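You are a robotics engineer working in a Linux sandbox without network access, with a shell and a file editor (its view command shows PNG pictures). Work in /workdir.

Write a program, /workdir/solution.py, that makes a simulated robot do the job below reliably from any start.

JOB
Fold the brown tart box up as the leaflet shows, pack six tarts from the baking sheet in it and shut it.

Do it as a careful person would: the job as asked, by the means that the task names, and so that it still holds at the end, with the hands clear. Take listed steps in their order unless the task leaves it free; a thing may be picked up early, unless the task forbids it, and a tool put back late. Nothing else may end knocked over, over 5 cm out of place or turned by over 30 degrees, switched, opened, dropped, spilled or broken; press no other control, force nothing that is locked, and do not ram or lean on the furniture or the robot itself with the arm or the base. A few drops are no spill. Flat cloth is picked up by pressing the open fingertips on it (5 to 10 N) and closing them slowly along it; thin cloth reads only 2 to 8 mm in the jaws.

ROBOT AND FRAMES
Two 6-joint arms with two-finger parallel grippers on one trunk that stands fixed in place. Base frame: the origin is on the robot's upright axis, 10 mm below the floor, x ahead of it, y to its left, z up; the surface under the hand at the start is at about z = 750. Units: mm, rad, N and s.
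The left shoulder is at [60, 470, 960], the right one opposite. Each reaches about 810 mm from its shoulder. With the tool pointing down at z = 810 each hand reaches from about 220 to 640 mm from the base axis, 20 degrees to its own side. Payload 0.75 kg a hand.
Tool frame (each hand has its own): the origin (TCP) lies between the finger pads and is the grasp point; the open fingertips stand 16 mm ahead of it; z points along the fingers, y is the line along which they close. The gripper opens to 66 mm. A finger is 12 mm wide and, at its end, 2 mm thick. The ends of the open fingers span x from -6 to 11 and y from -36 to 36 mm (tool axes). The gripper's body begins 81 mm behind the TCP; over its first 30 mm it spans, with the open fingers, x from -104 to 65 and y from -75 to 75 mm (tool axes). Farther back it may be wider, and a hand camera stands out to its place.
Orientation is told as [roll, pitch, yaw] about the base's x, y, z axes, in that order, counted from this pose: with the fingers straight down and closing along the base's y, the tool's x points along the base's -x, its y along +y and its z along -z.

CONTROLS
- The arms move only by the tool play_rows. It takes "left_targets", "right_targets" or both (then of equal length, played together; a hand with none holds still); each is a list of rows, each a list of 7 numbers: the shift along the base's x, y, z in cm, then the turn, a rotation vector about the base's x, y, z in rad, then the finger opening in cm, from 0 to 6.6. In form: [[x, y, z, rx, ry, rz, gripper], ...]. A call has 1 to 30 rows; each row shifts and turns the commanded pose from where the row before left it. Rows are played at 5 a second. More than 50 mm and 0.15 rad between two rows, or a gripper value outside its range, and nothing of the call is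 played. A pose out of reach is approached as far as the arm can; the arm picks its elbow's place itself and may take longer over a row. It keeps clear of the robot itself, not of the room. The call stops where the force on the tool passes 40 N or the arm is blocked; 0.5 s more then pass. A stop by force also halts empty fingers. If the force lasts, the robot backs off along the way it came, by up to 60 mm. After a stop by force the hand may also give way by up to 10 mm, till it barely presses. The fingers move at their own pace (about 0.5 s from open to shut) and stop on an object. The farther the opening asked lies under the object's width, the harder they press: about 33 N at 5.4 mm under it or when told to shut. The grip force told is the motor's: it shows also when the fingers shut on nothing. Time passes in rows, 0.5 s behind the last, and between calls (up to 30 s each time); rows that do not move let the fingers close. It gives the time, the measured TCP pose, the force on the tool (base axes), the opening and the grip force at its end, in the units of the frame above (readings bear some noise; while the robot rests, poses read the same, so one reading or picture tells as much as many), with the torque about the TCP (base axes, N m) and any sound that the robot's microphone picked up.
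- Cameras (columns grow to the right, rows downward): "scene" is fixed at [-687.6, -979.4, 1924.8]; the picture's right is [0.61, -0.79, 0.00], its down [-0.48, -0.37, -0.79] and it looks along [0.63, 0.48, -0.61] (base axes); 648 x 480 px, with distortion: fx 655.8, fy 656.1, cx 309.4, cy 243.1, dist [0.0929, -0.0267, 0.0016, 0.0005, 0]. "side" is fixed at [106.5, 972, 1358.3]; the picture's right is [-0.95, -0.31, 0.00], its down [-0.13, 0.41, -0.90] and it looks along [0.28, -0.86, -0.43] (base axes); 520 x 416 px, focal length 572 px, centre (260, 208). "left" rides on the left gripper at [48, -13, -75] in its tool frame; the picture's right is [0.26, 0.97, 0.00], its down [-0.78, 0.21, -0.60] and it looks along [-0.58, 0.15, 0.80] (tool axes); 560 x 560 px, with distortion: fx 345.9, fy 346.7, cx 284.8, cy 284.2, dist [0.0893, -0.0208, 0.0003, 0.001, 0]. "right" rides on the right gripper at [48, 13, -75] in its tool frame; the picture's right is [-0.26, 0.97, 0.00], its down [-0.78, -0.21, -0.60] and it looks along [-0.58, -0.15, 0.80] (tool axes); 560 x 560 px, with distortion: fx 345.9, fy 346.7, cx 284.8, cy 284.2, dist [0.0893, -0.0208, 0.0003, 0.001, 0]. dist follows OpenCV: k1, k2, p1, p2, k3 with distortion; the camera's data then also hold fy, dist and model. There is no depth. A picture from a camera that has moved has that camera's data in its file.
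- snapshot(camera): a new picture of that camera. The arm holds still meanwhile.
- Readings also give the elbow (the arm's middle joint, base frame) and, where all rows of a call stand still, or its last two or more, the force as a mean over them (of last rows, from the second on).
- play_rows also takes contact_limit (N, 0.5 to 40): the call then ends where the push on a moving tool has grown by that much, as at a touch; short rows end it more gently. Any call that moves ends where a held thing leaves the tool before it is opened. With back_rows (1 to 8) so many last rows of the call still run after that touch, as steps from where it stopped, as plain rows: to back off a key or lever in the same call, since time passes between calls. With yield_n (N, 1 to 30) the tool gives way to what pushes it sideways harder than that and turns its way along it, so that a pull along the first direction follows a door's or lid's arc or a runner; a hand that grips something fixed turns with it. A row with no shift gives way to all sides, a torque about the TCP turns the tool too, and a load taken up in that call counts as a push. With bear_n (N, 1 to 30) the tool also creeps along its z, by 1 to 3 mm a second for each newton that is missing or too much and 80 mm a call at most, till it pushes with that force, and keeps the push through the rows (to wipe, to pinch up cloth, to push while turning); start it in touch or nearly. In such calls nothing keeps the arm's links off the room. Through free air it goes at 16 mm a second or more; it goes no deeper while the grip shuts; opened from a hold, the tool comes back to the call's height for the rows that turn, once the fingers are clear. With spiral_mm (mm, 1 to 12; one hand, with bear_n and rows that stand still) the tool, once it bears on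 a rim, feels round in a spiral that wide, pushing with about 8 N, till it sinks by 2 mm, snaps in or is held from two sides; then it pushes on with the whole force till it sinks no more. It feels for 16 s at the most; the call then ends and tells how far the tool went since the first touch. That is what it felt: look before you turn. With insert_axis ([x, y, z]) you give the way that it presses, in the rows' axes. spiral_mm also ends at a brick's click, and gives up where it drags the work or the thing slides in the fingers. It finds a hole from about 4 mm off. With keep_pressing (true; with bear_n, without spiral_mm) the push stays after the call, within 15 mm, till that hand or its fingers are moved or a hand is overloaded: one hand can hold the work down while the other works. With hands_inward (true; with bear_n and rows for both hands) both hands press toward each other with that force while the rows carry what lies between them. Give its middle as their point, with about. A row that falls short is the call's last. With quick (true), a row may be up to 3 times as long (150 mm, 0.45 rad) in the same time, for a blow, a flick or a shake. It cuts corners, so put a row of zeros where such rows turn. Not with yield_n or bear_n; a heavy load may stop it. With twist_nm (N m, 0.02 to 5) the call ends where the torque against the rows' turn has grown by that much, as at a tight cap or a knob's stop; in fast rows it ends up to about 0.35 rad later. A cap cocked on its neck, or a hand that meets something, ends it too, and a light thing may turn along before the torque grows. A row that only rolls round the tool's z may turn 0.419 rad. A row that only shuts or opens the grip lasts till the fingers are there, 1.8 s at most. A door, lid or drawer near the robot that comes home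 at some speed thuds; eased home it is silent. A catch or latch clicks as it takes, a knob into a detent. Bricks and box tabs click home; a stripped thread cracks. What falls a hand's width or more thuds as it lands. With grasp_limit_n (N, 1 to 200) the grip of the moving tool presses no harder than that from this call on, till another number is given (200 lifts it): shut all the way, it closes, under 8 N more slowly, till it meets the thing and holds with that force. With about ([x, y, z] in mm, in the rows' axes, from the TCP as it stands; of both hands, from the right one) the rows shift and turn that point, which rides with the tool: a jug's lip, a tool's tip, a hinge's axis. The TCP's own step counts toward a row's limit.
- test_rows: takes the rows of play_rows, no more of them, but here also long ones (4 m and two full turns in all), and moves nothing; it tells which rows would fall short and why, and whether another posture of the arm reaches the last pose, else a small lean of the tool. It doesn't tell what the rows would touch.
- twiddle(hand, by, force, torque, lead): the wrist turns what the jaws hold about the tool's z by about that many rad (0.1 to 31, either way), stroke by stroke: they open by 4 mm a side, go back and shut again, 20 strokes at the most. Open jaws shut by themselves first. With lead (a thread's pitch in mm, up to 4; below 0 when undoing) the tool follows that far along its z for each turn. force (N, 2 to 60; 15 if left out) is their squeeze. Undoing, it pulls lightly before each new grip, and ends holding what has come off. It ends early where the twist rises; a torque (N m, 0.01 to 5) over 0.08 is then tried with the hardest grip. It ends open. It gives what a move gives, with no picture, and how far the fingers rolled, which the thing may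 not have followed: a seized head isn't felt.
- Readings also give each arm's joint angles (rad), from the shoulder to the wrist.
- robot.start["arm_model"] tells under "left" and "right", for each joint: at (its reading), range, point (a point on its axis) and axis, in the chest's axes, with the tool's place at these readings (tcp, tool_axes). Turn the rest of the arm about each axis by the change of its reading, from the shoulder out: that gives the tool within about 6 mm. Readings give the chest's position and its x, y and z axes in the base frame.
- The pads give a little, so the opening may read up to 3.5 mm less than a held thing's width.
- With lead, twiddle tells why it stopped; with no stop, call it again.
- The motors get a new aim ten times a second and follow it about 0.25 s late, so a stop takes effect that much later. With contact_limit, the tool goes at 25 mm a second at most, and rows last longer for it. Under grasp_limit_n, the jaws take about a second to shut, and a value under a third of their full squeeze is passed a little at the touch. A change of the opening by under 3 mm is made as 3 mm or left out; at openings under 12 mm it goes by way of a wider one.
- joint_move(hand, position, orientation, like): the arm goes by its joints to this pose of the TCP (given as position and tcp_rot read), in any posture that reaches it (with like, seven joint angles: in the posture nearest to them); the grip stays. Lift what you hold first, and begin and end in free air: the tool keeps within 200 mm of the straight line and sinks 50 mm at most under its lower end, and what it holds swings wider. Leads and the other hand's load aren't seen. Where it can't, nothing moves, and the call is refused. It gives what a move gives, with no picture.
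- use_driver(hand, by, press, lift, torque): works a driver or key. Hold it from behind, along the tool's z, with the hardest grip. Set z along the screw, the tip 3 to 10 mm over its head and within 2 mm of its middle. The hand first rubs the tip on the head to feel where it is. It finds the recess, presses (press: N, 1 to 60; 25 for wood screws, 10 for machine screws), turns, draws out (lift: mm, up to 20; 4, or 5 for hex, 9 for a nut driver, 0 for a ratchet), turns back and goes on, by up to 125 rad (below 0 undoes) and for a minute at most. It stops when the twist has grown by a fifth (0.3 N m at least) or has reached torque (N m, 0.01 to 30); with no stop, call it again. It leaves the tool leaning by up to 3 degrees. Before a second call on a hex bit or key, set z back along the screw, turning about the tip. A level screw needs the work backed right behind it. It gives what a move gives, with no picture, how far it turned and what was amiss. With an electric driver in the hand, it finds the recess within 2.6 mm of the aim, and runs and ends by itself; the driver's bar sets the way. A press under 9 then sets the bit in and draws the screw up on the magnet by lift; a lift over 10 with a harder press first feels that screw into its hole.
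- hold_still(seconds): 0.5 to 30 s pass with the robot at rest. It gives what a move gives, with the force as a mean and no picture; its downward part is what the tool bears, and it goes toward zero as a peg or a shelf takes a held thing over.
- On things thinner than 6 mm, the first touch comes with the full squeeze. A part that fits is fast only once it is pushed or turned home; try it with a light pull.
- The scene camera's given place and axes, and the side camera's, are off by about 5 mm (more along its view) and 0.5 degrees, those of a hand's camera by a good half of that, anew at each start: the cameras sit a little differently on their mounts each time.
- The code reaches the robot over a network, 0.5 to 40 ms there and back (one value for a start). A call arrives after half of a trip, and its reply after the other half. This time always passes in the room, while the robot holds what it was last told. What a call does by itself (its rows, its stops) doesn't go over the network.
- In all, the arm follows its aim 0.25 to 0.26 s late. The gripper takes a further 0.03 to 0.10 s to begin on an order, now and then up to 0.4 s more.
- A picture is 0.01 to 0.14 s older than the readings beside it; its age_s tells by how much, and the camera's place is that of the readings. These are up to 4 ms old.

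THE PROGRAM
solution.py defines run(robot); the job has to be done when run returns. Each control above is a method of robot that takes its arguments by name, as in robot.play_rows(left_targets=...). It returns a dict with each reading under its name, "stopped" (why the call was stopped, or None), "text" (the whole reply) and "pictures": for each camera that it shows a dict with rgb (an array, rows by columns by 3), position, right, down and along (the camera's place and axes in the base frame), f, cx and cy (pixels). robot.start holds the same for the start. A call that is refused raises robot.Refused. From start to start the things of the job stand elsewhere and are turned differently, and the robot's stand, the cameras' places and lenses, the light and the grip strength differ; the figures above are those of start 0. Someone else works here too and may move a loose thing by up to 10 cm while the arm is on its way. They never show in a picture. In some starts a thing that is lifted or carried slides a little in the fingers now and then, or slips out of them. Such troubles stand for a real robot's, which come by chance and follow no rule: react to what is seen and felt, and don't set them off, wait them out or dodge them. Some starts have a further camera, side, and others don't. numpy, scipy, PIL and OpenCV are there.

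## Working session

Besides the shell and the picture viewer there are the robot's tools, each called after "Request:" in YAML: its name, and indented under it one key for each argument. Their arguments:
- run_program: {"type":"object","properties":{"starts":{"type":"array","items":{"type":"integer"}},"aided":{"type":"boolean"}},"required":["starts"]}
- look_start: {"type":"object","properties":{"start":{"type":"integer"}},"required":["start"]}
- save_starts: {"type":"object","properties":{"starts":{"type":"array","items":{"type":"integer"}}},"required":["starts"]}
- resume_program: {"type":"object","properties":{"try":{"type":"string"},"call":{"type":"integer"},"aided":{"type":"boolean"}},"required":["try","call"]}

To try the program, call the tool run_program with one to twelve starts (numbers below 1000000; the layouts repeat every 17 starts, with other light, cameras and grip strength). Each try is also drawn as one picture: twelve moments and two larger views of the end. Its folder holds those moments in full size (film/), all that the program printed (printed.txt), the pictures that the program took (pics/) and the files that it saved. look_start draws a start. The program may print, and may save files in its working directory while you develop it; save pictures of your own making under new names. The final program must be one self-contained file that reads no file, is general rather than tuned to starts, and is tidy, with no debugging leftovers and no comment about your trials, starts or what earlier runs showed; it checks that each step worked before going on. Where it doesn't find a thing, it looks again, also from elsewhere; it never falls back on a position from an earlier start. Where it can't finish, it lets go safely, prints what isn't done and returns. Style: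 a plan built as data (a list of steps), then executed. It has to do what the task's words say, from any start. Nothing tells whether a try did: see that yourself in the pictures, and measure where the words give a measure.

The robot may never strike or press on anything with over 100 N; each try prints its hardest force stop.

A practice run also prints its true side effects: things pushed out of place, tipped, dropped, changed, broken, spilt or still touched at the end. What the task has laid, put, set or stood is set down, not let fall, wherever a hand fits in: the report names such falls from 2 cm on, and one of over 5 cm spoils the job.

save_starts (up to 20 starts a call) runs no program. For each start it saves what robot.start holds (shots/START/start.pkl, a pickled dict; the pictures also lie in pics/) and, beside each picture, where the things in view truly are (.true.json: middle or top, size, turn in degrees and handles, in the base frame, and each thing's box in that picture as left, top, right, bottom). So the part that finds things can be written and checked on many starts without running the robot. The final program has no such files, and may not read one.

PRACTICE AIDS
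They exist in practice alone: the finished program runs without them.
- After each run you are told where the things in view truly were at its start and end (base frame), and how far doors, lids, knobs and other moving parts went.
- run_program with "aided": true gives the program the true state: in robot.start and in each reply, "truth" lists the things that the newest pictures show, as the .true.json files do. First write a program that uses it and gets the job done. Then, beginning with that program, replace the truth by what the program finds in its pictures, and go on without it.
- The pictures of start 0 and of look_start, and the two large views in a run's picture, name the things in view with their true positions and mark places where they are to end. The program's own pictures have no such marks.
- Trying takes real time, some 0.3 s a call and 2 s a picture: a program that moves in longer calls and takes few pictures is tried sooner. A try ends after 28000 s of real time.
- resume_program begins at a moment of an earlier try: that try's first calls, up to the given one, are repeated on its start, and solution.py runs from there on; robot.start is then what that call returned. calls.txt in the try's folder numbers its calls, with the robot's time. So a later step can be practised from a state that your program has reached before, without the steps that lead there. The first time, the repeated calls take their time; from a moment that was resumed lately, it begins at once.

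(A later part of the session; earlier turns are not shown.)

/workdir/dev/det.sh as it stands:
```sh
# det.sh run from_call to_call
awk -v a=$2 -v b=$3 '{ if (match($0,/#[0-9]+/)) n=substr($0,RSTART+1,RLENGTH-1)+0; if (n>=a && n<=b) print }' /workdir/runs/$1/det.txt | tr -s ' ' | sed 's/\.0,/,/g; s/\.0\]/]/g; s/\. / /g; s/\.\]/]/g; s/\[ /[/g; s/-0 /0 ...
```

Request:
run_program:
  starts: [1,3,5,7]
  aided: true

```text
start 1: the program ran to its end; ended at 2041 s after 989 calls; force stops 4, the hardest at 50 N; side effects: none; picture: runs/065_start1/film.png
truly, at the start (base frame, mm): brown tart box middle [304.0, -207.0, 732.0], turned 179.0 degrees; tart middle [448.0, 218.0, 745.0], turned 49.0 degrees; brown tart box inside top [304.0, -208.0, 734.0], turned 179.0 degrees; tart middle [373.0, 202.0, 745.0], turned 123.0 degrees; tart middle [314.0, 110.0, 745.0], turned 160.0 degrees; tart middle [464.0, 141.0, 745.0], turned 12.0 degrees; tart middle [298.0, 186.0, 745.0], turned -163.0 degrees; tart middle [389.0, 126.0, 745.0], turned 86.0 degrees; brown tart box wall top middle [307.0, -70.0, 732.0], turned to -0.0 degrees (shut 90.0, open 0.0); brown tart box inner wall middle [308.0, -42.0, 732.0], turned to -0.0 degrees (shut 90.0, open 0.0); brown tart box front wall middle [306.0, -99.0, 732.0], turned to -0.0 degrees (shut 90.0, open 0.0); baking sheet middle [381.0, 164.0, 736.0], turned 102.0 degrees; brown tart box right front ear middle [174.0, -96.0, 732.0], turned to -0.0 degrees (shut 90.0, open 0.0); brown tart box left front ear middle [438.0, -102.0, 732.0], turned to -0.0 degrees (shut 90.0, open 0.0); brown tart box right side middle [172.0, -204.0, 732.0], turned to 0.0 degrees (shut 90.0, open 0.0); brown tart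 box left side middle [436.0, -209.0, 732.0], turned to 0.0 degrees (shut 90.0, open 0.0)
truly, at the end (base frame, mm): brown tart box middle [386.0, -76.0, 732.0], turned -179.0 degrees; tart middle [448.0, 218.0, 745.0], turned 49.0 degrees; brown tart box inside top [386.0, -78.0, 734.0], turned -179.0 degrees; tart middle [373.0, 202.0, 745.0], turned 123.0 degrees; tart middle [314.0, 110.0, 745.0], turned 160.0 degrees; tart middle [464.0, 141.0, 745.0], turned 12.0 degrees; tart middle [298.0, 186.0, 745.0], turned -163.0 degrees; tart middle [389.0, 126.0, 745.0], turned 86.0 degrees; tart box leaflet middle [671.0, -212.0, 863.0], turned -87.0 degrees; brown tart box left back ear middle [465.0, -153.0, 758.0], turned to 89.4 degrees (shut 90.0, open 0.0); brown tart box back wall middle [387.0, -160.0, 758.0], turned to 86.1 degrees (shut 90.0, open 0.0); brown tart box left lid wing middle [488.0, -77.0, 785.0], turned to 89.8 degrees (shut 90.0, open 0.0); brown tart box lid middle [386.0, -87.0, 803.0], turned to 78.6 degrees (shut 90.0, open 0.0); brown tart box left side middle [492.0, -74.0, 758.0], turned to 90.4 degrees (shut 90.0, open 0.0); baking sheet middle [381.0, 164.0, 736.0], turned 102.0 degrees; brown tart box right back ear middle [310.0, -156.0, 757.0], turned to 89.5 degrees (shut 90.0, open 0.0)
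truly, parts that move: brown tart box wall top turns from 90 (shut) to 0 (open) degrees: -0 at the start, -0 to 148.9 on the way, 95.1 at the end; brown tart box inner wall turns from 90 (shut) to 0 (open) degrees: -0 at the start, -1 to 105.8 on the way, 84.1 at the end; brown tart box front wall turns from 90 (shut) to 0 (open) degrees: -0 at the start, -1.2 to 90.5 on the way, 89.4 at the end; brown tart box right front ear turns from 90 (shut) to 0 (open) degrees: -0 at the start, -64 to 145.5 on the way, 89.6 at the end; brown tart box left front ear turns from 90 (shut) to 0 (open) degrees: -0 at the start, -47.2 to 139.2 on the way, 89.6 at the end; brown tart box right side turns from 90 (shut) to 0 (open) degrees: 0 at the start, 0 to 156.5 on the way, 91.4 at the end; brown tart box left side turns from 90 (shut) to 0 (open) degrees: 0 at the start, 0 to 151.8 on the way, 90.4 at the end; brown tart box right back ear turns from 90 (shut) to 0 (open) degrees: 0 at the start, -64 to 162.5 on the way, 89.5 at the end

start 3: the program ran to its end; ended at 566 s after 282 calls; force stops 0; side effects: none; picture: runs/065_start3/film.png
truly, at the start (base frame, mm): brown tart box middle [368.0, -193.0, 733.0], turned 163.0 degrees; tart middle [400.0, 133.0, 746.0], turned -94.0 degrees; brown tart box inside top [367.0, -195.0, 734.0], turned 163.0 degrees; tart middle [492.0, 287.0, 746.0], turned 91.0 degrees; tart middle [405.0, 213.0, 746.0], turned -20.0 degrees; tart middle [482.0, 128.0, 746.0], turned -57.0 degrees; tart middle [487.0, 208.0, 746.0], turned 17.0 degrees; tart middle [411.0, 293.0, 746.0], turned 54.0 degrees; baking sheet middle [446.0, 210.0, 736.0], turned -4.0 degrees; brown tart box front wall middle [399.0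, -90.0, 733.0], turned to -0.0 degrees (shut 90.0, open 0.0); brown tart box wall top middle [407.0, -63.0, 733.0], turned to -0.0 degrees (shut 90.0, open 0.0); brown tart box right front ear middle [272.0, -52.0, 733.0], turned to -0.0 degrees (shut 90.0, open 0.0); brown tart box right side middle [241.0, -155.0, 733.0], turned to 0.0 degrees (shut 90.0, open 0.0); brown tart box inner wall middle [415.0, -36.0, 733.0], turned to -0.0 degrees (shut 90.0, open 0.0); brown tart box back wall middle [337.0, -296.0, 733.0], turned to -0.0 degrees (shut 90.0, open 0.0); brown tart box left front ear middle [525.0, -128.0, 733.0], turned to -0.0 degrees (shut 90.0, open 0.0)
truly, at the end (base frame, mm): brown tart box middle [440.0, -142.0, 733.0], turned 167.0 degrees; tart middle [400.0, 133.0, 746.0], turned -94.0 degrees; brown tart box inside top [440.0, -143.0, 734.0], turned 167.0 degrees; tart middle [492.0, 287.0, 746.0], turned 91.0 degrees; tart middle [405.0, 213.0, 746.0], turned -20.0 degrees; tart middle [482.0, 128.0, 746.0], turned -57.0 degrees; tart middle [487.0, 208.0, 746.0], turned 17.0 degrees; tart middle [411.0, 293.0, 746.0], turned 54.0 degrees; brown tart box right back ear middle [297.0, -217.0, 753.0], turned to 0.2 degrees (shut 90.0, open 0.0); brown tart box back wall middle [415.0, -246.0, 733.0], turned to -0.0 degrees (shut 90.0, open 0.0); brown tart box lid middle [391.0, -345.0, 733.0], turned to 0.0 degrees (shut 90.0, open 0.0); brown tart box left back ear middle [526.0, -271.0, 757.0], turned to -10.1 degrees (shut 90.0, open 0.0); brown tart box right lid wing middle [272.0, -320.0, 733.0], turned to 0.1 degrees (shut 90.0, open 0.0); brown tart box right side middle [322.0, -113.0, 753.0], turned to 53.9 degrees (shut 90.0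, open 0.0); brown tart box lid flap middle [369.0, -440.0, 733.0], turned to 0.0 degrees (shut 90.0, open 0.0); brown tart box left lid wing middle [509.0, -376.0, 733.0], turned to 0.0 degrees (shut 90.0, open 0.0)
truly, parts that move: brown tart box front wall turns from 90 (shut) to 0 (open) degrees: -0 at the start, -0 to 0.1 on the way, 0.1 at the end; brown tart box wall top turns from 90 (shut) to 0 (open) degrees: -0 at the start, -0 to -0 on the way, -0 at the end; brown tart box right front ear turns from 90 (shut) to 0 (open) degrees: -0 at the start, -0 to -0 on the way, 0 at the end; brown tart box right side turns from 90 (shut) to 0 (open) degrees: 0 at the start, 0 to 98.1 on the way, 53.9 at the end; brown tart box inner wall turns from 90 (shut) to 0 (open) degrees: -0 at the start, -0 to -0 on the way, 0 at the end; brown tart box back wall turns from 90 (shut) to 0 (open) degrees: -0 at the start, -0 to 0.1 on the way, -0 at the end; brown tart box left front ear turns from 90 (shut) to 0 (open) degrees: -0 at the start, -26.8 to -0 on the way, -10.2 at the end; brown tart box right back ear turns from 90 (shut) to 0 (open) degrees: 0 at the start, 0 to 0.2 on the way, 0.2 at the end

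start 5: the program ran to its end; ended at 1565 s after 793 calls; force stops 0; side effects: none; picture: runs/065_start5/film.png
truly, at the start (base frame, mm): brown tart box middle [398.0, -130.0, 742.0], turned -178.0 degrees; tart middle [463.0, 313.0, 754.0], turned 78.0 degrees; brown tart box inside top [398.0, -132.0, 743.0], turned -178.0 degrees; tart middle [568.0, 272.0, 754.0], turned 41.0 degrees; tart middle [594.0, 202.0, 754.0], turned -33.0 degrees; tart middle [543.0, 341.0, 754.0], turned 115.0 degrees; tart middle [515.0, 173.0, 754.0], turned -70.0 degrees; tart middle [489.0, 243.0, 754.0], turned 4.0 degrees; brown tart box front wall middle [395.0, -23.0, 742.0], turned to -0.0 degrees (shut 90.0, open 0.0); brown tart box wall top middle [394.0, 6.0, 742.0], turned to -0.0 degrees (shut 90.0, open 0.0); brown tart box inner wall middle [393.0, 34.0, 742.0], turned to -0.0 degrees (shut 90.0, open 0.0); brown tart box right front ear middle [263.0, -27.0, 742.0], turned to -0.0 degrees (shut 90.0, open 0.0); brown tart box right side middle [266.0, -134.0, 742.0], turned to 0.0 degrees (shut 90.0, open 0.0); baking sheet middle [529.0, 257.0, 745.0], turned 20.0 degrees; brown tart box left front ear middle [527.0, -19.0, 742.0], turned to -0.0 degrees (shut 90.0, open 0.0); brown tart box left side middle [530.0, -126.0, 742.0], turned to 0.0 degrees (shut 90.0, open 0.0)
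truly, at the end (base frame, mm): brown tart box middle [411.0, -214.0, 742.0], turned -176.0 degrees; tart middle [463.0, 313.0, 754.0], turned 78.0 degrees; brown tart box inside top [411.0, -216.0, 743.0], turned -176.0 degrees; tart middle [568.0, 272.0, 754.0], turned 41.0 degrees; tart middle [594.0, 202.0, 754.0], turned -33.0 degrees; tart middle [543.0, 341.0, 754.0], turned 115.0 degrees; tart middle [515.0, 173.0, 754.0], turned -70.0 degrees; tart middle [489.0, 243.0, 754.0], turned 4.0 degrees; brown tart box right back ear middle [336.0, -301.0, 769.0], turned to 82.6 degrees (shut 90.0, open 0.0); brown tart box left back ear middle [496.0, -292.0, 769.0], turned to 81.0 degrees (shut 90.0, open 0.0); brown tart box back wall middle [418.0, -321.0, 742.0], turned to -0.0 degrees (shut 90.0, open 0.0); brown tart box right side middle [303.0, -222.0, 767.0], turned to 85.7 degrees (shut 90.0, open 0.0); brown tart box inner wall middle [405.0, -126.0, 794.0], turned to 85.1 degrees (shut 90.0, open 0.0); brown tart box left side middle [519.0, -207.0, 767.0], turned to 86.1 degrees (shut 90.0, open 0.0); brown tart box lid middle [424.0, -423.0, 742.0], turned to 0.0 degrees (shut 90.0, open 0.0); brown tart box wall top middle [403.0, -102.0, 786.0], turned to 31.2 degrees (shut 90.0, open 0.0)
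truly, parts that move: brown tart box front wall turns from 90 (shut) to 0 (open) degrees: -0 at the start, -2.4 to 90.6 on the way, 52.9 at the end; brown tart box wall top turns from 90 (shut) to 0 (open) degrees: -0 at the start, -0 to 58.1 on the way, 31.2 at the end; brown tart box inner wall turns from 90 (shut) to 0 (open) degrees: -0 at the start, -0 to 154.3 on the way, 85.1 at the end; brown tart box right front ear turns from 90 (shut) to 0 (open) degrees: -0 at the start, -34.4 to 150.3 on the way, 86.1 at the end; brown tart box right side turns from 90 (shut) to 0 (open) degrees: 0 at the start, 0 to 150.4 on the way, 85.7 at the end; brown tart box left front ear turns from 90 (shut) to 0 (open) degrees: -0 at the start, -27.9 to 134.2 on the way, 84.5 at the end; brown tart box left side turns from 90 (shut) to 0 (open) degrees: 0 at the start, 0 to 147 on the way, 86.1 at the end; brown tart box back wall turns from 90 (shut) to 0 (open) degrees: -0 at the start, -0.2 to 0.3 on the way, -0 at the end

start 7: the program ran to its end; ended at 1655 s after 792 calls; force stops 2, the hardest at 46 N; side effects: none; picture: runs/065_start7/film.png
truly, at the start (base frame, mm): brown tart box middle [359.0, -227.0, 742.0], turned -173.0 degrees; tart middle [471.0, 154.0, 755.0], turned -17.0 degrees; brown tart box inside top [359.0, -229.0, 743.0], turned -173.0 degrees; tart middle [420.0, 87.0, 755.0], turned -91.0 degrees; tart middle [453.0, 274.0, 755.0], turned 20.0 degrees; tart middle [401.0, 207.0, 755.0], turned -54.0 degrees; tart middle [350.0, 140.0, 755.0], turned -128.0 degrees; tart middle [523.0, 220.0, 755.0], turned 57.0 degrees; baking sheet middle [436.0, 180.0, 745.0], turned -38.0 degrees; brown tart box wall top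 middle [343.0, -92.0, 742.0], turned to -0.0 degrees (shut 90.0, open 0.0); brown tart box inner wall middle [340.0, -64.0, 742.0], turned to -0.0 degrees (shut 90.0, open 0.0); brown tart box front wall middle [347.0, -121.0, 742.0], turned to -0.0 degrees (shut 90.0, open 0.0); brown tart box left front ear middle [478.0, -105.0, 742.0], turned to -0.0 degrees (shut 90.0, open 0.0); brown tart box right front ear middle [216.0, -136.0, 742.0], turned to -0.0 degrees (shut 90.0, open 0.0); brown tart box left side middle [491.0, -212.0, 742.0], turned to 0.0 degrees (shut 90.0, open 0.0); brown tart box right side middle [228.0, -243.0, 742.0], turned to 0.0 degrees (shut 90.0, open 0.0)
truly, at the end (base frame, mm): brown tart box middle [381.0, -240.0, 742.0], turned -175.0 degrees; tart middle [471.0, 154.0, 755.0], turned -17.0 degrees; brown tart box inside top [381.0, -242.0, 743.0], turned -175.0 degrees; tart middle [420.0, 87.0, 755.0], turned -91.0 degrees; tart middle [453.0, 274.0, 755.0], turned 20.0 degrees; tart middle [401.0, 207.0, 755.0], turned -54.0 degrees; tart middle [350.0, 140.0, 755.0], turned -128.0 degrees; tart middle [523.0, 220.0, 755.0], turned 57.0 degrees; brown tart box inner wall middle [373.0, -155.0, 796.0], turned to 26.9 degrees (shut 90.0, open 0.0); brown tart box wall top middle [371.0, -130.0, 784.0], turned to 79.1 degrees (shut 90.0, open 0.0); brown tart box front wall middle [372.0, -143.0, 762.0], turned to 51.2 degrees (shut 90.0, open 0.0); brown tart box left front ear middle [454.0, -152.0, 771.0], turned to 83.5 degrees (shut 90.0, open 0.0); brown tart box right front ear middle [295.0, -167.0, 768.0], turned to 85.7 degrees (shut 90.0, open 0.0); brown tart box left side middle [490.0, -230.0, 767.0], turned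 to 82.3 degrees (shut 90.0, open 0.0); brown tart box right side middle [274.0, -250.0, 767.0], turned to 87.9 degrees (shut 90.0, open 0.0); brown tart box left back ear middle [470.0, -315.0, 771.0], turned to 82.4 degrees (shut 90.0, open 0.0)
truly, parts that move: brown tart box wall top turns from 90 (shut) to 0 (open) degrees: -0 at the start, -0 to 139.4 on the way, 79.1 at the end; brown tart box inner wall turns from 90 (shut) to 0 (open) degrees: -0 at the start, -0 to 53.8 on the way, 26.9 at the end; brown tart box front wall turns from 90 (shut) to 0 (open) degrees: -0 at the start, -2.5 to 89 on the way, 51.2 at the end; brown tart box left front ear turns from 90 (shut) to 0 (open) degrees: -0 at the start, -14.1 to 141.4 on the way, 83.5 at the end; brown tart box right front ear turns from 90 (shut) to 0 (open) degrees: -0 at the start, -47.7 to 146.1 on the way, 85.7 at the end; brown tart box left side turns from 90 (shut) to 0 (open) degrees: 0 at the start, 0 to 141.7 on the way, 82.3 at the end; brown tart box right side turns from 90 (shut) to 0 (open) degrees: 0 at the start, 0 to 152.1 on the way, 87.9 at the end; brown tart box back wall turns from 90 (shut) to 0 (open) degrees: -0 at the start, -0.2 to 0.3 on the way, -0 at the end
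```

```bash
cd /workdir && python3 dev/sum.py
```

```text
== 065_start1
0#4: survey [ 305.4 -203.8 732.6] -1.0 [14, 10] [3.8 4.1 4.9 5.1] 
1#90: #101!40N BACK FS=0 OFF(0.,3.,0); FS=0 OFF(1.,3.,1); FS=3 OFF(0.,3.,0); FS=22 OFF(1.,3.,-0); mv(-3>24 272,-198,-4) FS=22 OFF(1.,3.,0); FS=49 OFF(1.,3.,0); mv(-2>24 312,-192,-6) FS=49 OFF(1.,3.,-0); FS=88 OFF(0.,4.,-0); 
2#229: mv(-53>23 420,-288,0) NS=0 OFF(2.,3.,-0); #252!40N BACK NS=0 OFF(2.,3.,-0); NS=3 OFF(2.,3.,-0); NS=30 OFF(1.,3.,0); #301!50N BACK NS=54 OFF(2.,3.,-0); stay(1) NS=90 NFE=2(-33) NBE=4(-33) OFF(2.,3.,0); 
3#330: mv(-52>24 380,-288,0) FFE=-12 NFE=2(-33) OFF(2.,4.,0); FFE=80 NFE=2(-33) OFF(1.,3.,0); 
4#360: FS=80(73) FFE=71(79) FBE=36(-15) NS=93(79) NFE=30(65) NBE=-30(-24) OFF(-4.,61.,26) 47/519; NFE=65 OFF(-1.,4.,0); FFE=85(79) NFE=83 OFF(-0.,4.,1); 
5#405: FBE=81 OFF(1.,4.,0); 
6#420: mv(-33>23 420,-210,0) NBE=-25 OFF(2.,3.,0); NBE=80 OFF(1.,3.,0); 
7#450: c2=11 c3=-1 OFF(2.,4.,0); c2=22 c3=3(-1) OFF(1.,4.,1); 
8#481: c2=26(21) c3=7 OFF(2.,4.,0); c2=25(19) c3=11(16) OFF(2.,4.,0); 
9#511: c2=54 c3=17 OFF(2.,3.,1); 
10#531: mv(4>25 420,-240,0) c2=58(54) c3=12(17) OFF(2.,3.,-0); c2=95(86) c3=7(18) OFF(2.,3.,0); 
11#567: c1=19 c3=22(14) OFF(2.,3.,-0); c1=40 OFF(2.,3.,0); 
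12#598: c2=70(78) NS=91; 
13#613: FS=89 OFF(2.,3.,-0); 
14#629: mv(-5>25 388,-240,0) c1=38 c2=82(78) c3=7(14) OFF(2.,4.,0); #677 heard: click, click c1=90 c2=66(81) c3=98 OFF(1.,3.,0); 
15#687: mv(-1000>23 380,-78,-6) c2=57(81) FW=0 NFE=81(90) OFF(1.,3.,1); c2=59(81) c3=108(98) FW=18 NFE=79(90); c2=56(81) c3=110(98) FW=45 NFE=77(90); c2=56(81) c3=111(98) FW=93 NFE=75(90); 
16#754: mv(-27>25 412,-48,0) c2=59(81) c3=114(98) FFE=73(90) NFE=79(90) NW=0; #779!48N BACK c2=59(81) c3=115(98) FFE=70(90) NFE=80(90) NW=37; c2=47(81) c3=125(98) FFE=70(90) NFE=80(90) NW=92; 
17#807: c1=99(90) c2=48(81) c3=125(98) flap=32 FFE=70(90) NFE=80(90) OFF(0.,3.,1); c2=49(81) c3=126(98) flap=54 FFE=70(90) NFE=75(90) OFF(1.,3.,0); 
18#839: mv(-12>25 388,-78,0) c2=28(82) c3=143(98) FFE=75(90) FBE=80 NFE=81(90); c2=29(83) c3=142(96) FFE=80(90) FBE=93 NFE=81(90); 
19#874: c2=26(85) c3=143(94) FFE=81(90) NBE=94; 
20#893: mv(8>25 380,-78,0) c2=27(85) c3=143(94) c4=-0 FFE=80(90) OFF(1.,3.,0); c2=25(90) c3=144(90) c4=20 FFE=80(90); c2=24(92) c3=146(88) c4=24 FFE=80(90); 
21#958: BACK('the hand is held up') c2=24(95) c3=146(84) c4=86 lid=79 flap=90 FFE=77(90) NW=97(91); end #989 t=2042 real 2120 cpu 107
== 065_start3
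0#4: survey [ 365.2 -194.8 730.4] -17.5 [14, 10] [4.6 6. 7.1 8.2] 
1#89: mv(-3>23 340,-192,-17) FS=0; FS=1; FS=12; FS=38 OFF(-3.,-1.,-1); FS=85; 
2#173: mv(-48>22 408,-138,-16) NS=0; NS=1; NS=6(2); NS=6(2); NS=10(6); stay(3) NS=29(25); stay(4) NS=54; stay(-1001) FAILED there is no room for the hands end #282 t=566 real 575 cpu 48
== 065_start5
0#4: survey [ 396.4 -128.6 740.1] 1.8 [14, 11] [4.6 4.8 5.8 6.5] 
1#89: mv(-2>25 372,-138,2) FS=0; FS=3; FS=24; FS=60(53); FS=83; 
2#170: mv(-53>24 412,-138,0) NS=-0 OFF(-0.,3.,-0); NS=5 OFF(-1.,3.,-0); NS=28; NS=54 OFF(-2.,3.,0); mv(-4>25 400,-168,0) NS=54; NS=85; 
3#267: FFE=77; 
4#282: NFE=92(88) OFF(-1.,3.,-0); 
5#299: FBE=82; 
6#314: NBE=84; 
7#329: mv(4>25 388,-180,0) c2=0 c3=0 OFF(-2.,3.,0); c2=14(4) c3=-2(9) OFF(-1.,3.,0); c2=19(6) c3=7(22) OFF(-1.,3.,-0); 
8#375: c2=23(5) c3=8(29) OFF(-1.,3.,-0); c2=26(5) c3=18(42); 
9#405: c2=29(8) c3=42(65); 
10#426: c2=34(10) c3=67(89) OFF(-1.,3.,-0); 
11#447: c1=20 c2=41(9) c3=61(90) OFF(-1.,3.,0); c1=32 c2=36(9) c3=66(89) OFF(-1.,3.,-0); c1=46 c2=32(9) c3=58(80) OFF(-1.,3.,0); 
12#493: c2=24(9) c3=66(80) NS=86 OFF(-1.,3.,-0); 
13#508: c2=24(9) c3=64(80) FS=84; 
14#523: mv(-7>25 408,-228,0) c1=44 c2=26(9) c3=64(80); c1=53 c2=43(30) c3=74(86) OFF(-1.,3.,0); c1=53 c2=37(31) c3=79(85) OFF(-2.,3.,-0); c1=53 c2=35(31) c3=85; c1=53 c2=37(31) c3=80(85); c1=53 c2=31 c3=85; c1=53 c2=35(31) c3=85; FAILED the fold does not hold end #793 t=1565 real 1690 cpu 62
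== 065_start7
0#4: survey [ 362. -226.4 740.2] 6.4 [14, 10] [4. 4.5 4.8 7.2] 
1#88: mv(3>24 340,-228,6) FS=0 OFF(3.,1.,0); FS=0 OFF(4.,1.,-1); FS=1 OFF(4.,2.,-1); FS=12 OFF(3.,2.,-0); FS=36 OFF(3.,2.,-0); #178!40N BACK FS=79 OFF(3.,2.,-0); 
2#187: mv(-97>17 408,-318,-6) NS=0; NS=29; NS=80 OFF(3.,0.,-0); #249!46N BACK NS=88; 
3#257: mv(-48>24 360,-330,0) FFE=-2; FFE=82 OFF(3.,1.,-0); 
4#289: mv(0>25 400,-300,0) NFE=-24; FBE=47(-5) NS=90(79) NFE=84(69) NBE=-23(17) OFF(-20.,67.,35) 30/430; NFE=69 NBE=-23(15) OFF(0.,3.,-0); mv(-10>24 400,-300,0) NFE=69 OFF(3.,1.,-1); NFE=84 OFF(3.,2.,-0); 
5#365: mv(2>25 368,-300,0) FBE=-5; FBE=83 OFF(3.,1.,-0); 
6#395: mv(-20>23 400,-192,-6) NBE=3 OFF(3.,0.,-1); NBE=83 OFF(4.,0.,-0); 
7#425: c2=15(9) c3=-3(2) OFF(3.,2.,-0); c2=26(20) c3=4 OFF(3.,2.,0); 
8#456: c2=29(16) c3=2(13) OFF(3.,2.,-0); c2=28(16) c3=11(23) OFF(3.,1.,-0); 
9#486: c2=55(49) c3=22(27) OFF(3.,1.,-0); 
10#506: c2=93(80) c3=11(27) OFF(3.,0.,-0); 
11#526: c1=21 OFF(3.,0.,-0); c1=42 OFF(3.,0.,-0); 
12#557: mv(5>25 400,-228,0) NS=89 OFF(3.,-0.,-0); NS=89 OFF(3.,0.,-0); 
13#587: mv(5>25 380,-222,0) FS=68 OFF(3.,-0.,-1); FS=80 OFF(3.,0.,-1); 
14#617: BACK('the hand is held up') c1=51 c2=79 c3=27 OFF(3.,1.,0); BACK('the hand is held up') c1=51 c2=76(80) c3=25 OFF(3.,1.,-1); BACK('the hand is held up') c1=51 c2=79 c3=27 OFF(3.,1.,-0); BACK('the hand is held up') c1=51 c2=74(79) c3=30(26) FFE=77(84) OFF(3.,0.,-0); BACK('the hand is held up') c1=51 c2=79 c3=27 OFF(3.,1.,-0); BACK('the hand is held up') c1=51 c2=75(79) c3=27 OFF(3.,0.,-0); FAILED the fold does not hold end #792 t=1655 real 1763 cpu 102
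```

```bash
cd /workdir && for a in "5 345 354" "5 361 369" "1 451 460" "7 426 435" "1 94 102" "1 248 253" "1 297 302" "1 775 780" "7 244 250"; do set -- $a; sh dev/det.sh 065_start$1 $2 $3 | grep -v "glance\|back off\| r0 \|left the tool" | cut -c1-110; echo; done
```

```text
 #348 r1 [-1 157 6] e [-1 -2 -4] F [2 3 4] g 66/66 0 
 #349 r2 [-2 150 4] e [-2 2 1] F [11 15 -3] g 66/66 0 box=(391,-181,-1)
 #350 r3 [-2 151 2] e [-2 2 1] F [-2 2 18] g 66/66 0 box=(391,-182,-1)
 #351 r4 [-2 152 2] e [-2 4 1] F [0 7 18] g 61/56 10 
 #352 r5 [-4 139 22] e [-4 1 -2] F [4 10 15] g 54/51 8 c2=20 c3=27 box=(394,-189,1)
 #354 r7 [1 150 76] e [1 1 -2] F [-9 -13 1] g 66/66 0 c2=4 c3=9 NBE=83 box=(394,-195,1)

 #364 r1 [0 157 5] e [0 -1 -3] F [1 3 2] g 66/66 0 
 #365 r2 [0 156 2] e [0 2 1] F [4 4 15] g 65/66 0 
 #366 r3 [0 157 2] e [0 4 1] F [3 10 16] g 63/61 3 
 #367 r4 [-1 143 21] e [-1 0 0] F [3 10 20] g 53/48 7 c2=20 c3=44 box=(397,-198,3)
 #369 r6 [1 156 76] e [1 1 -2] F [-9 -10 0] g 66/66 0 c2=6 c3=22 box=(397,-200,3)

 #454 r1 [-1 157 9] e [-1 -3 0] F [-7 -9 3] g 66/66 0 
 #455 r2 [-1 151 3] e [-1 3 -1] F [10 13 -4] g 66/66 0 box=(413,-219,0)
 #456 r3 [-1 150 1] e [-1 2 0] F [4 8 17] g 66/66 0 box=(413,-220,0)
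 #457 r4 [-1 150 1] e [-1 2 0] F [0 4 20] g 66/56 10 box=(413,-219,0)
 #458 r5 [-5 137 21] e [-5 -1 -3] F [1 6 19] g 52/51 6 c2=30 c3=13 box=(416,-231,3)
 #460 r7 [1 148 78] e [1 -1 1] F [-9 -10 0] g 66/66 0 c2=11 c3=-1 box=(416,-233,3)

 #429 r1 [-2 157 7] e [-2 -2 -2] F [-8 -11 3] g 66/66 0 
 #430 r2 [-2 151 4] e [-2 3 1] F [9 16 -3] g 66/66 0 box=(392,-192,-5)
 #431 r3 [-2 151 3] e [-2 3 1] F [2 8 20] g 66/66 0 
 #432 r4 [-1 152 3] e [-1 3 2] F [-3 2 18] g 63/56 10 
 #433 r5 [-4 138 22] e [-4 0 -2] F [2 9 15] g 52/51 7 c2=28 c3=15 box=(395,-203,-2)
 #435 r7 [-1 150 77] e [-1 1 -1] F [-7 -11 0] g 66/66 0 c2=9 c3=2 box=(395,-206,-2)

 #95 r1 [131 -1 7] e [1 -1 -3] F [1 1 3] g 66/66 0 
 #96 r2 [123 -2 3] e [4 -2 0] F [10 4 -2] g 66/66 0 box=(303,-207,-1)
 #97 r3 [123 -2 2] e [4 -2 1] F [8 1 21] g 66/66 0 
 #98 r4 [124 -2 2] e [5 -2 1] F [2 -4 16] g 58/54 9 box=(301,-207,-1)
 #99 r5 [107 -4 20] e [0 -4 -5] F [9 2 18] g 47/46 0 box=(294,-206,-2)
#101 TEXT stopped in row 2 (right hand): the force on the tool passed its limit at 40 N (the readings are from

 #249 r1 [-129 41 10] e [1 1 1] F [0 1 4] g 66/66 0 
 #250 r2 [-131 39 1] e [-12 -1 -2] F [-9 -5 12] g 66/66 0 
 #251 r3 [-130 39 1] e [-10 -1 0] F [-15 -6 31] g 65/66 0 FS=88
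#252 TEXT stopped in row 2 (right hand): the force on the tool passed its limit at 40 N (the readings are from

 #297 r2 [-122 36 1] e [-5 -4 0] F [-7 -5 24] g 65/66 0 box=(431,-293,-2)
 #298 r3 [-120 36 1] e [-4 -4 0] F [-5 -1 25] g 62/62 0 
 #299 r4 [-103 36 16] e [-3 -4 -1] F [-16 -6 31] g 37/38 0 NS=99
#301 TEXT stopped in row 2 (right hand): the force on the tool passed its limit at 50 N (the readings are from

 #775 r3 [-105 -225 1] e [2 -1 0] F [-5 -4 15] g 66/66 0 
 #776 r4 [-104 -225 1] e [2 -1 0] F [-5 -3 21] g 65/54 9 
 #777 r5 [-91 -224 22] e [2 0 -1] F [-16 -3 33] g 53/40 8 NW=69
#779 TEXT stopped in row 2 (right hand): the force on the tool passed its limit at 48 N (the readings are from

 #244 r4 [-76 42 12] e [4 2 0] F [-10 -1 22] g 60/63 0 NS=101
 #245 r5 [-69 42 19] e [4 2 -1] F [-12 -1 25] g 53/57 0 NS=119
 #246 r6 [-65 41 16] e [3 1 0] F [-15 -2 31] g 44/44 0 NS=133
 #247 r7 [-63 41 14] e [1 1 1] F [0 4 21] g 35/34 4 NFE=-21 NS=145 NBE=-21
 #248 r8 [-61 41 14] e [0 1 6] F [-5 1 28] g 28/24 9 NFE=-39 NS=152 NBE=-39
#249 TEXT stopped in row 4 (right hand): the force on the tool passed its limit at 46 N (the readings are from
```

```bash
cd /workdir && ls runs | tail -24 | tr '\n' ' '; python3 dev/sum.py 059 1 2 | cut -c1-420; sh dev/det.sh 065_start7 617 650 | grep -v "glance\|left the tool" | cut -c1-110 | tail -14; sh dev/det.sh 065_start1 958 990 | grep -v "left the tool" | cut -c1-120;  sh dev/det.sh 065_start1 360 370 | grep -v "left the tool" | cut -c1-120
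```

```text
058_start13 058_start15 058_start16 058_start2 058_start4 058_start8 058_start9 059_start0 059_start5 060_start1 060_start3 060_start5 060_start7 061_start1 062_start1 063_start1 064_start1 064_start3 064_start5 064_start7 065_start1 065_start3 065_start5 065_start7 == 059_start0
1#62: FS=4 OFF(3.,3.,-0); FS=25 OFF(4.,3.,-1) 142/236; FS=52 OFF(5.,3.,-0) 127/236; #106!40N BACK lid=48(-0) FS=53(79) FFE=12(-9) FBE=0(-9) OFF(61.,4.,4) 18/224; c4=13(0) FS=101(79) FFE=0(-9) FBE=0(-9) NS=15(0) OFF(89.,724.,171) 81/313; c4=81(0) FS=53(79) FFE=0(-9) FBE=39(-9) OFF(-181.,-169.,87) 0/1; FAILED the box is not to be seen end #157 t=402 real 421 cpu 60
== 059_start5
1#61: mv(7>25 380,-138,2) FS=0 OFF(-1.,3.,-0) 182/308; FS=0 210/376; FS=3 155/374; FS=3 FBE=7(0) NW=14(0) 163/376; FS=3 NW=11(0) 183/370; FAILED the box is not to be seen end #134 t=320 real 325 cpu 49
 #627 r5 [11 79 12] e [-1 1 1] F [6 10 17] g 46/45 0 c2=68 c1=75 FFE=96 NFE=88 FS=79 NS=87 FBE=82 box=(372,-22
 #628 r6 [9 75 22] e [-3 -1 -1] F [3 10 27] g 51/54 0 c2=66 c1=86 FFE=108 NFE=89 FS=82 box=(372,-226,2)
 #629 l7 [-80 80 51] e [-2 2 -3] F [-3 5 4] g 60/60 0 
 #630 l8 [-77 70 38] e [1 -3 7] F [-3 8 8] g 48/48 1 c2=70 c3=23 c1=89 FFE=113 NFE=92 FS=86
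 #631 r9 [11 74 24] e [-1 -1 0] F [0 0 12] g 52/54 0 c2=71
 #632 r10 [12 18 160] e [0 1 -1] F [0 0 -6] g 66/66 0 c2=72 FS=87 box=(372,-227,2)
 #633 r11 [60 83 118] e [-2 2 0] F [-9 -8 0] g 50/50 0 c2=73 FS=88
 #636 r12 [62 82 54] e [0 9 12] F [2 4 19] g 33/32 1 c2=81 c3=28 c1=85 FFE=106 NFE=89 FS=92 NS=88 box=(372,-22
 #637 l13 [-128 233 121] e [0 0 0] F [3 -7 -5] g 66/66 0 FFE=104
 #638 r14 [62 80 54] e [0 12 20] F [1 3 15] g 29/29 0 
 !! back off: Stopped('the hand is held up')
#647 look [375 -227] 2 552/575 off [3 1] 0 c1=52(51) c2=76(79) c3=30(27)
 #649 l0 [-97 221 170] e [1 0 1] F [-2 4 2] g 60/60 0 
 #650 r1 [11 90 87] e [-1 2 1] F [-6 -5 1] g 66/66 0 
#958 look [383 -75] 1 433/488 off [1 2] 0 c2=24(92) c3=146(88) c4=23(24) FFE=80(90)
-- 21 shut the lid #958 t=1961
 #960 l0 [-47 77 118] e [-2 1 2] F [-4 7 4] g 66/66 0 
 glance [-1.2 -0.7] -0.0 152/229 off [0 1] -0
 #963 l1 [-45 78 55] e [0 2 -1] F [-2 2 16] g 0/0 23 c2=94 c3=85
 #964 r2 [54 -297 180] e [-1 -2 1] F [-7 0 0] g 0/0 24 c2=95 c3=84
 #965 r3 [52 -270 48] e [-3 -1 0] F [-3 -1 4] g 0/0 24 
 #966 r4 [53 -163 158] e [-2 -3 -3] F [1 -2 -4] g 0/0 24 lid=8
 #967 r5 [56 -28 161] e [1 -6 0] F [-7 -7 2] g 0/0 24 lid=26
 #968 r6 [56 18 122] e [1 -5 1] F [-6 -6 3] g 0/0 24 lid=55
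 #969 l7 [-45 169 92] e [0 3 -4] F [6 -6 -6] g 66/66 0 lid=53 box=(382,-70,1)
 #970 r8 [53 19 97] e [-2 -1 3] F [2 2 5] g 0/0 24 lid=64
 glance [-1.9 6.5] 0.6 101/166 off [-2 1] 0
 #973 l10 [-50 63 103] e [0 1 4] F [2 -3 4] g 54/53 0 lid=67
 #974 l11 [-50 60 92] e [0 0 0] F [7 -12 0] g 51/49 0 lid=70 flap=56 box=(382,-71,1)
 #975 r12 [54 17 112] e [-1 -3 -2] F [0 0 -6] g 0/0 24 
 #976 r13 [-52 -87 14] e [-2 -2 0] F [-4 -4 3] g 0/0 24 c4=91
 #977 l14 [-45 54 85] e [5 5 -2] F [5 -5 -2] g 33/32 0 NBE=90 c4=86 lid=77 flap=90 box=(384,-74,1)
 #978 l15 [-43 53 79] e [7 0 11] F [-1 7 16] g 32/30 6 lid=79 flap=91 box=(386,-76,1)
 #979 l16 [-44 61 86] e [6 -7 16] F [-3 6 10] g 50/50 1 c1=89 flap=90 box=(385,-75,1)
 #980 l17 [-43 63 85] e [7 -11 34] F [0 1 34] g 59/60 0 flap=89
 !! back off: Stopped('the hand is held up')
#989 look [386 -74] 1 573/667 off [0 2] 0 c2=24(95) c3=146(84) c4=85(86) lid=80(79) flap=87(90) FFE=77(90) NW=97(91)
end #989 t=2042 real 2120 cpu 107
#360 look [387 -293] 2 507/521 off [1 3] 0 FFE=81(80) NFE=2(-33)
-- 4 fold the near front ear in #360 t=751
 #361 r0 [-113 54 116] e [3 1 0] F [5 5 -2] g 66/66 0 
 glance [-0.2 -0.2] 0.1 101/127 off [1 3] 0
 #364 r1 [-114 52 14] e [2 -1 1] F [2 0 3] g 66/66 0 
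 #365 r2 [-116 52 6] e [0 -1 -1] F [0 -1 19] g 66/66 0 
 #367 r3 [-81 43 2] e [3 2 -1] F [7 5 7] g 5/6 0 NFE=118 FFE=79 NS=75 NBE=-24 c4=-1 box=(350,-354,-27)
 #369 r4 [-86 67 95] e [0 -1 -1] F [0 -1 -5] g 58/58 0 NFE=65 NS=79 box=(348,-358,-26)
```

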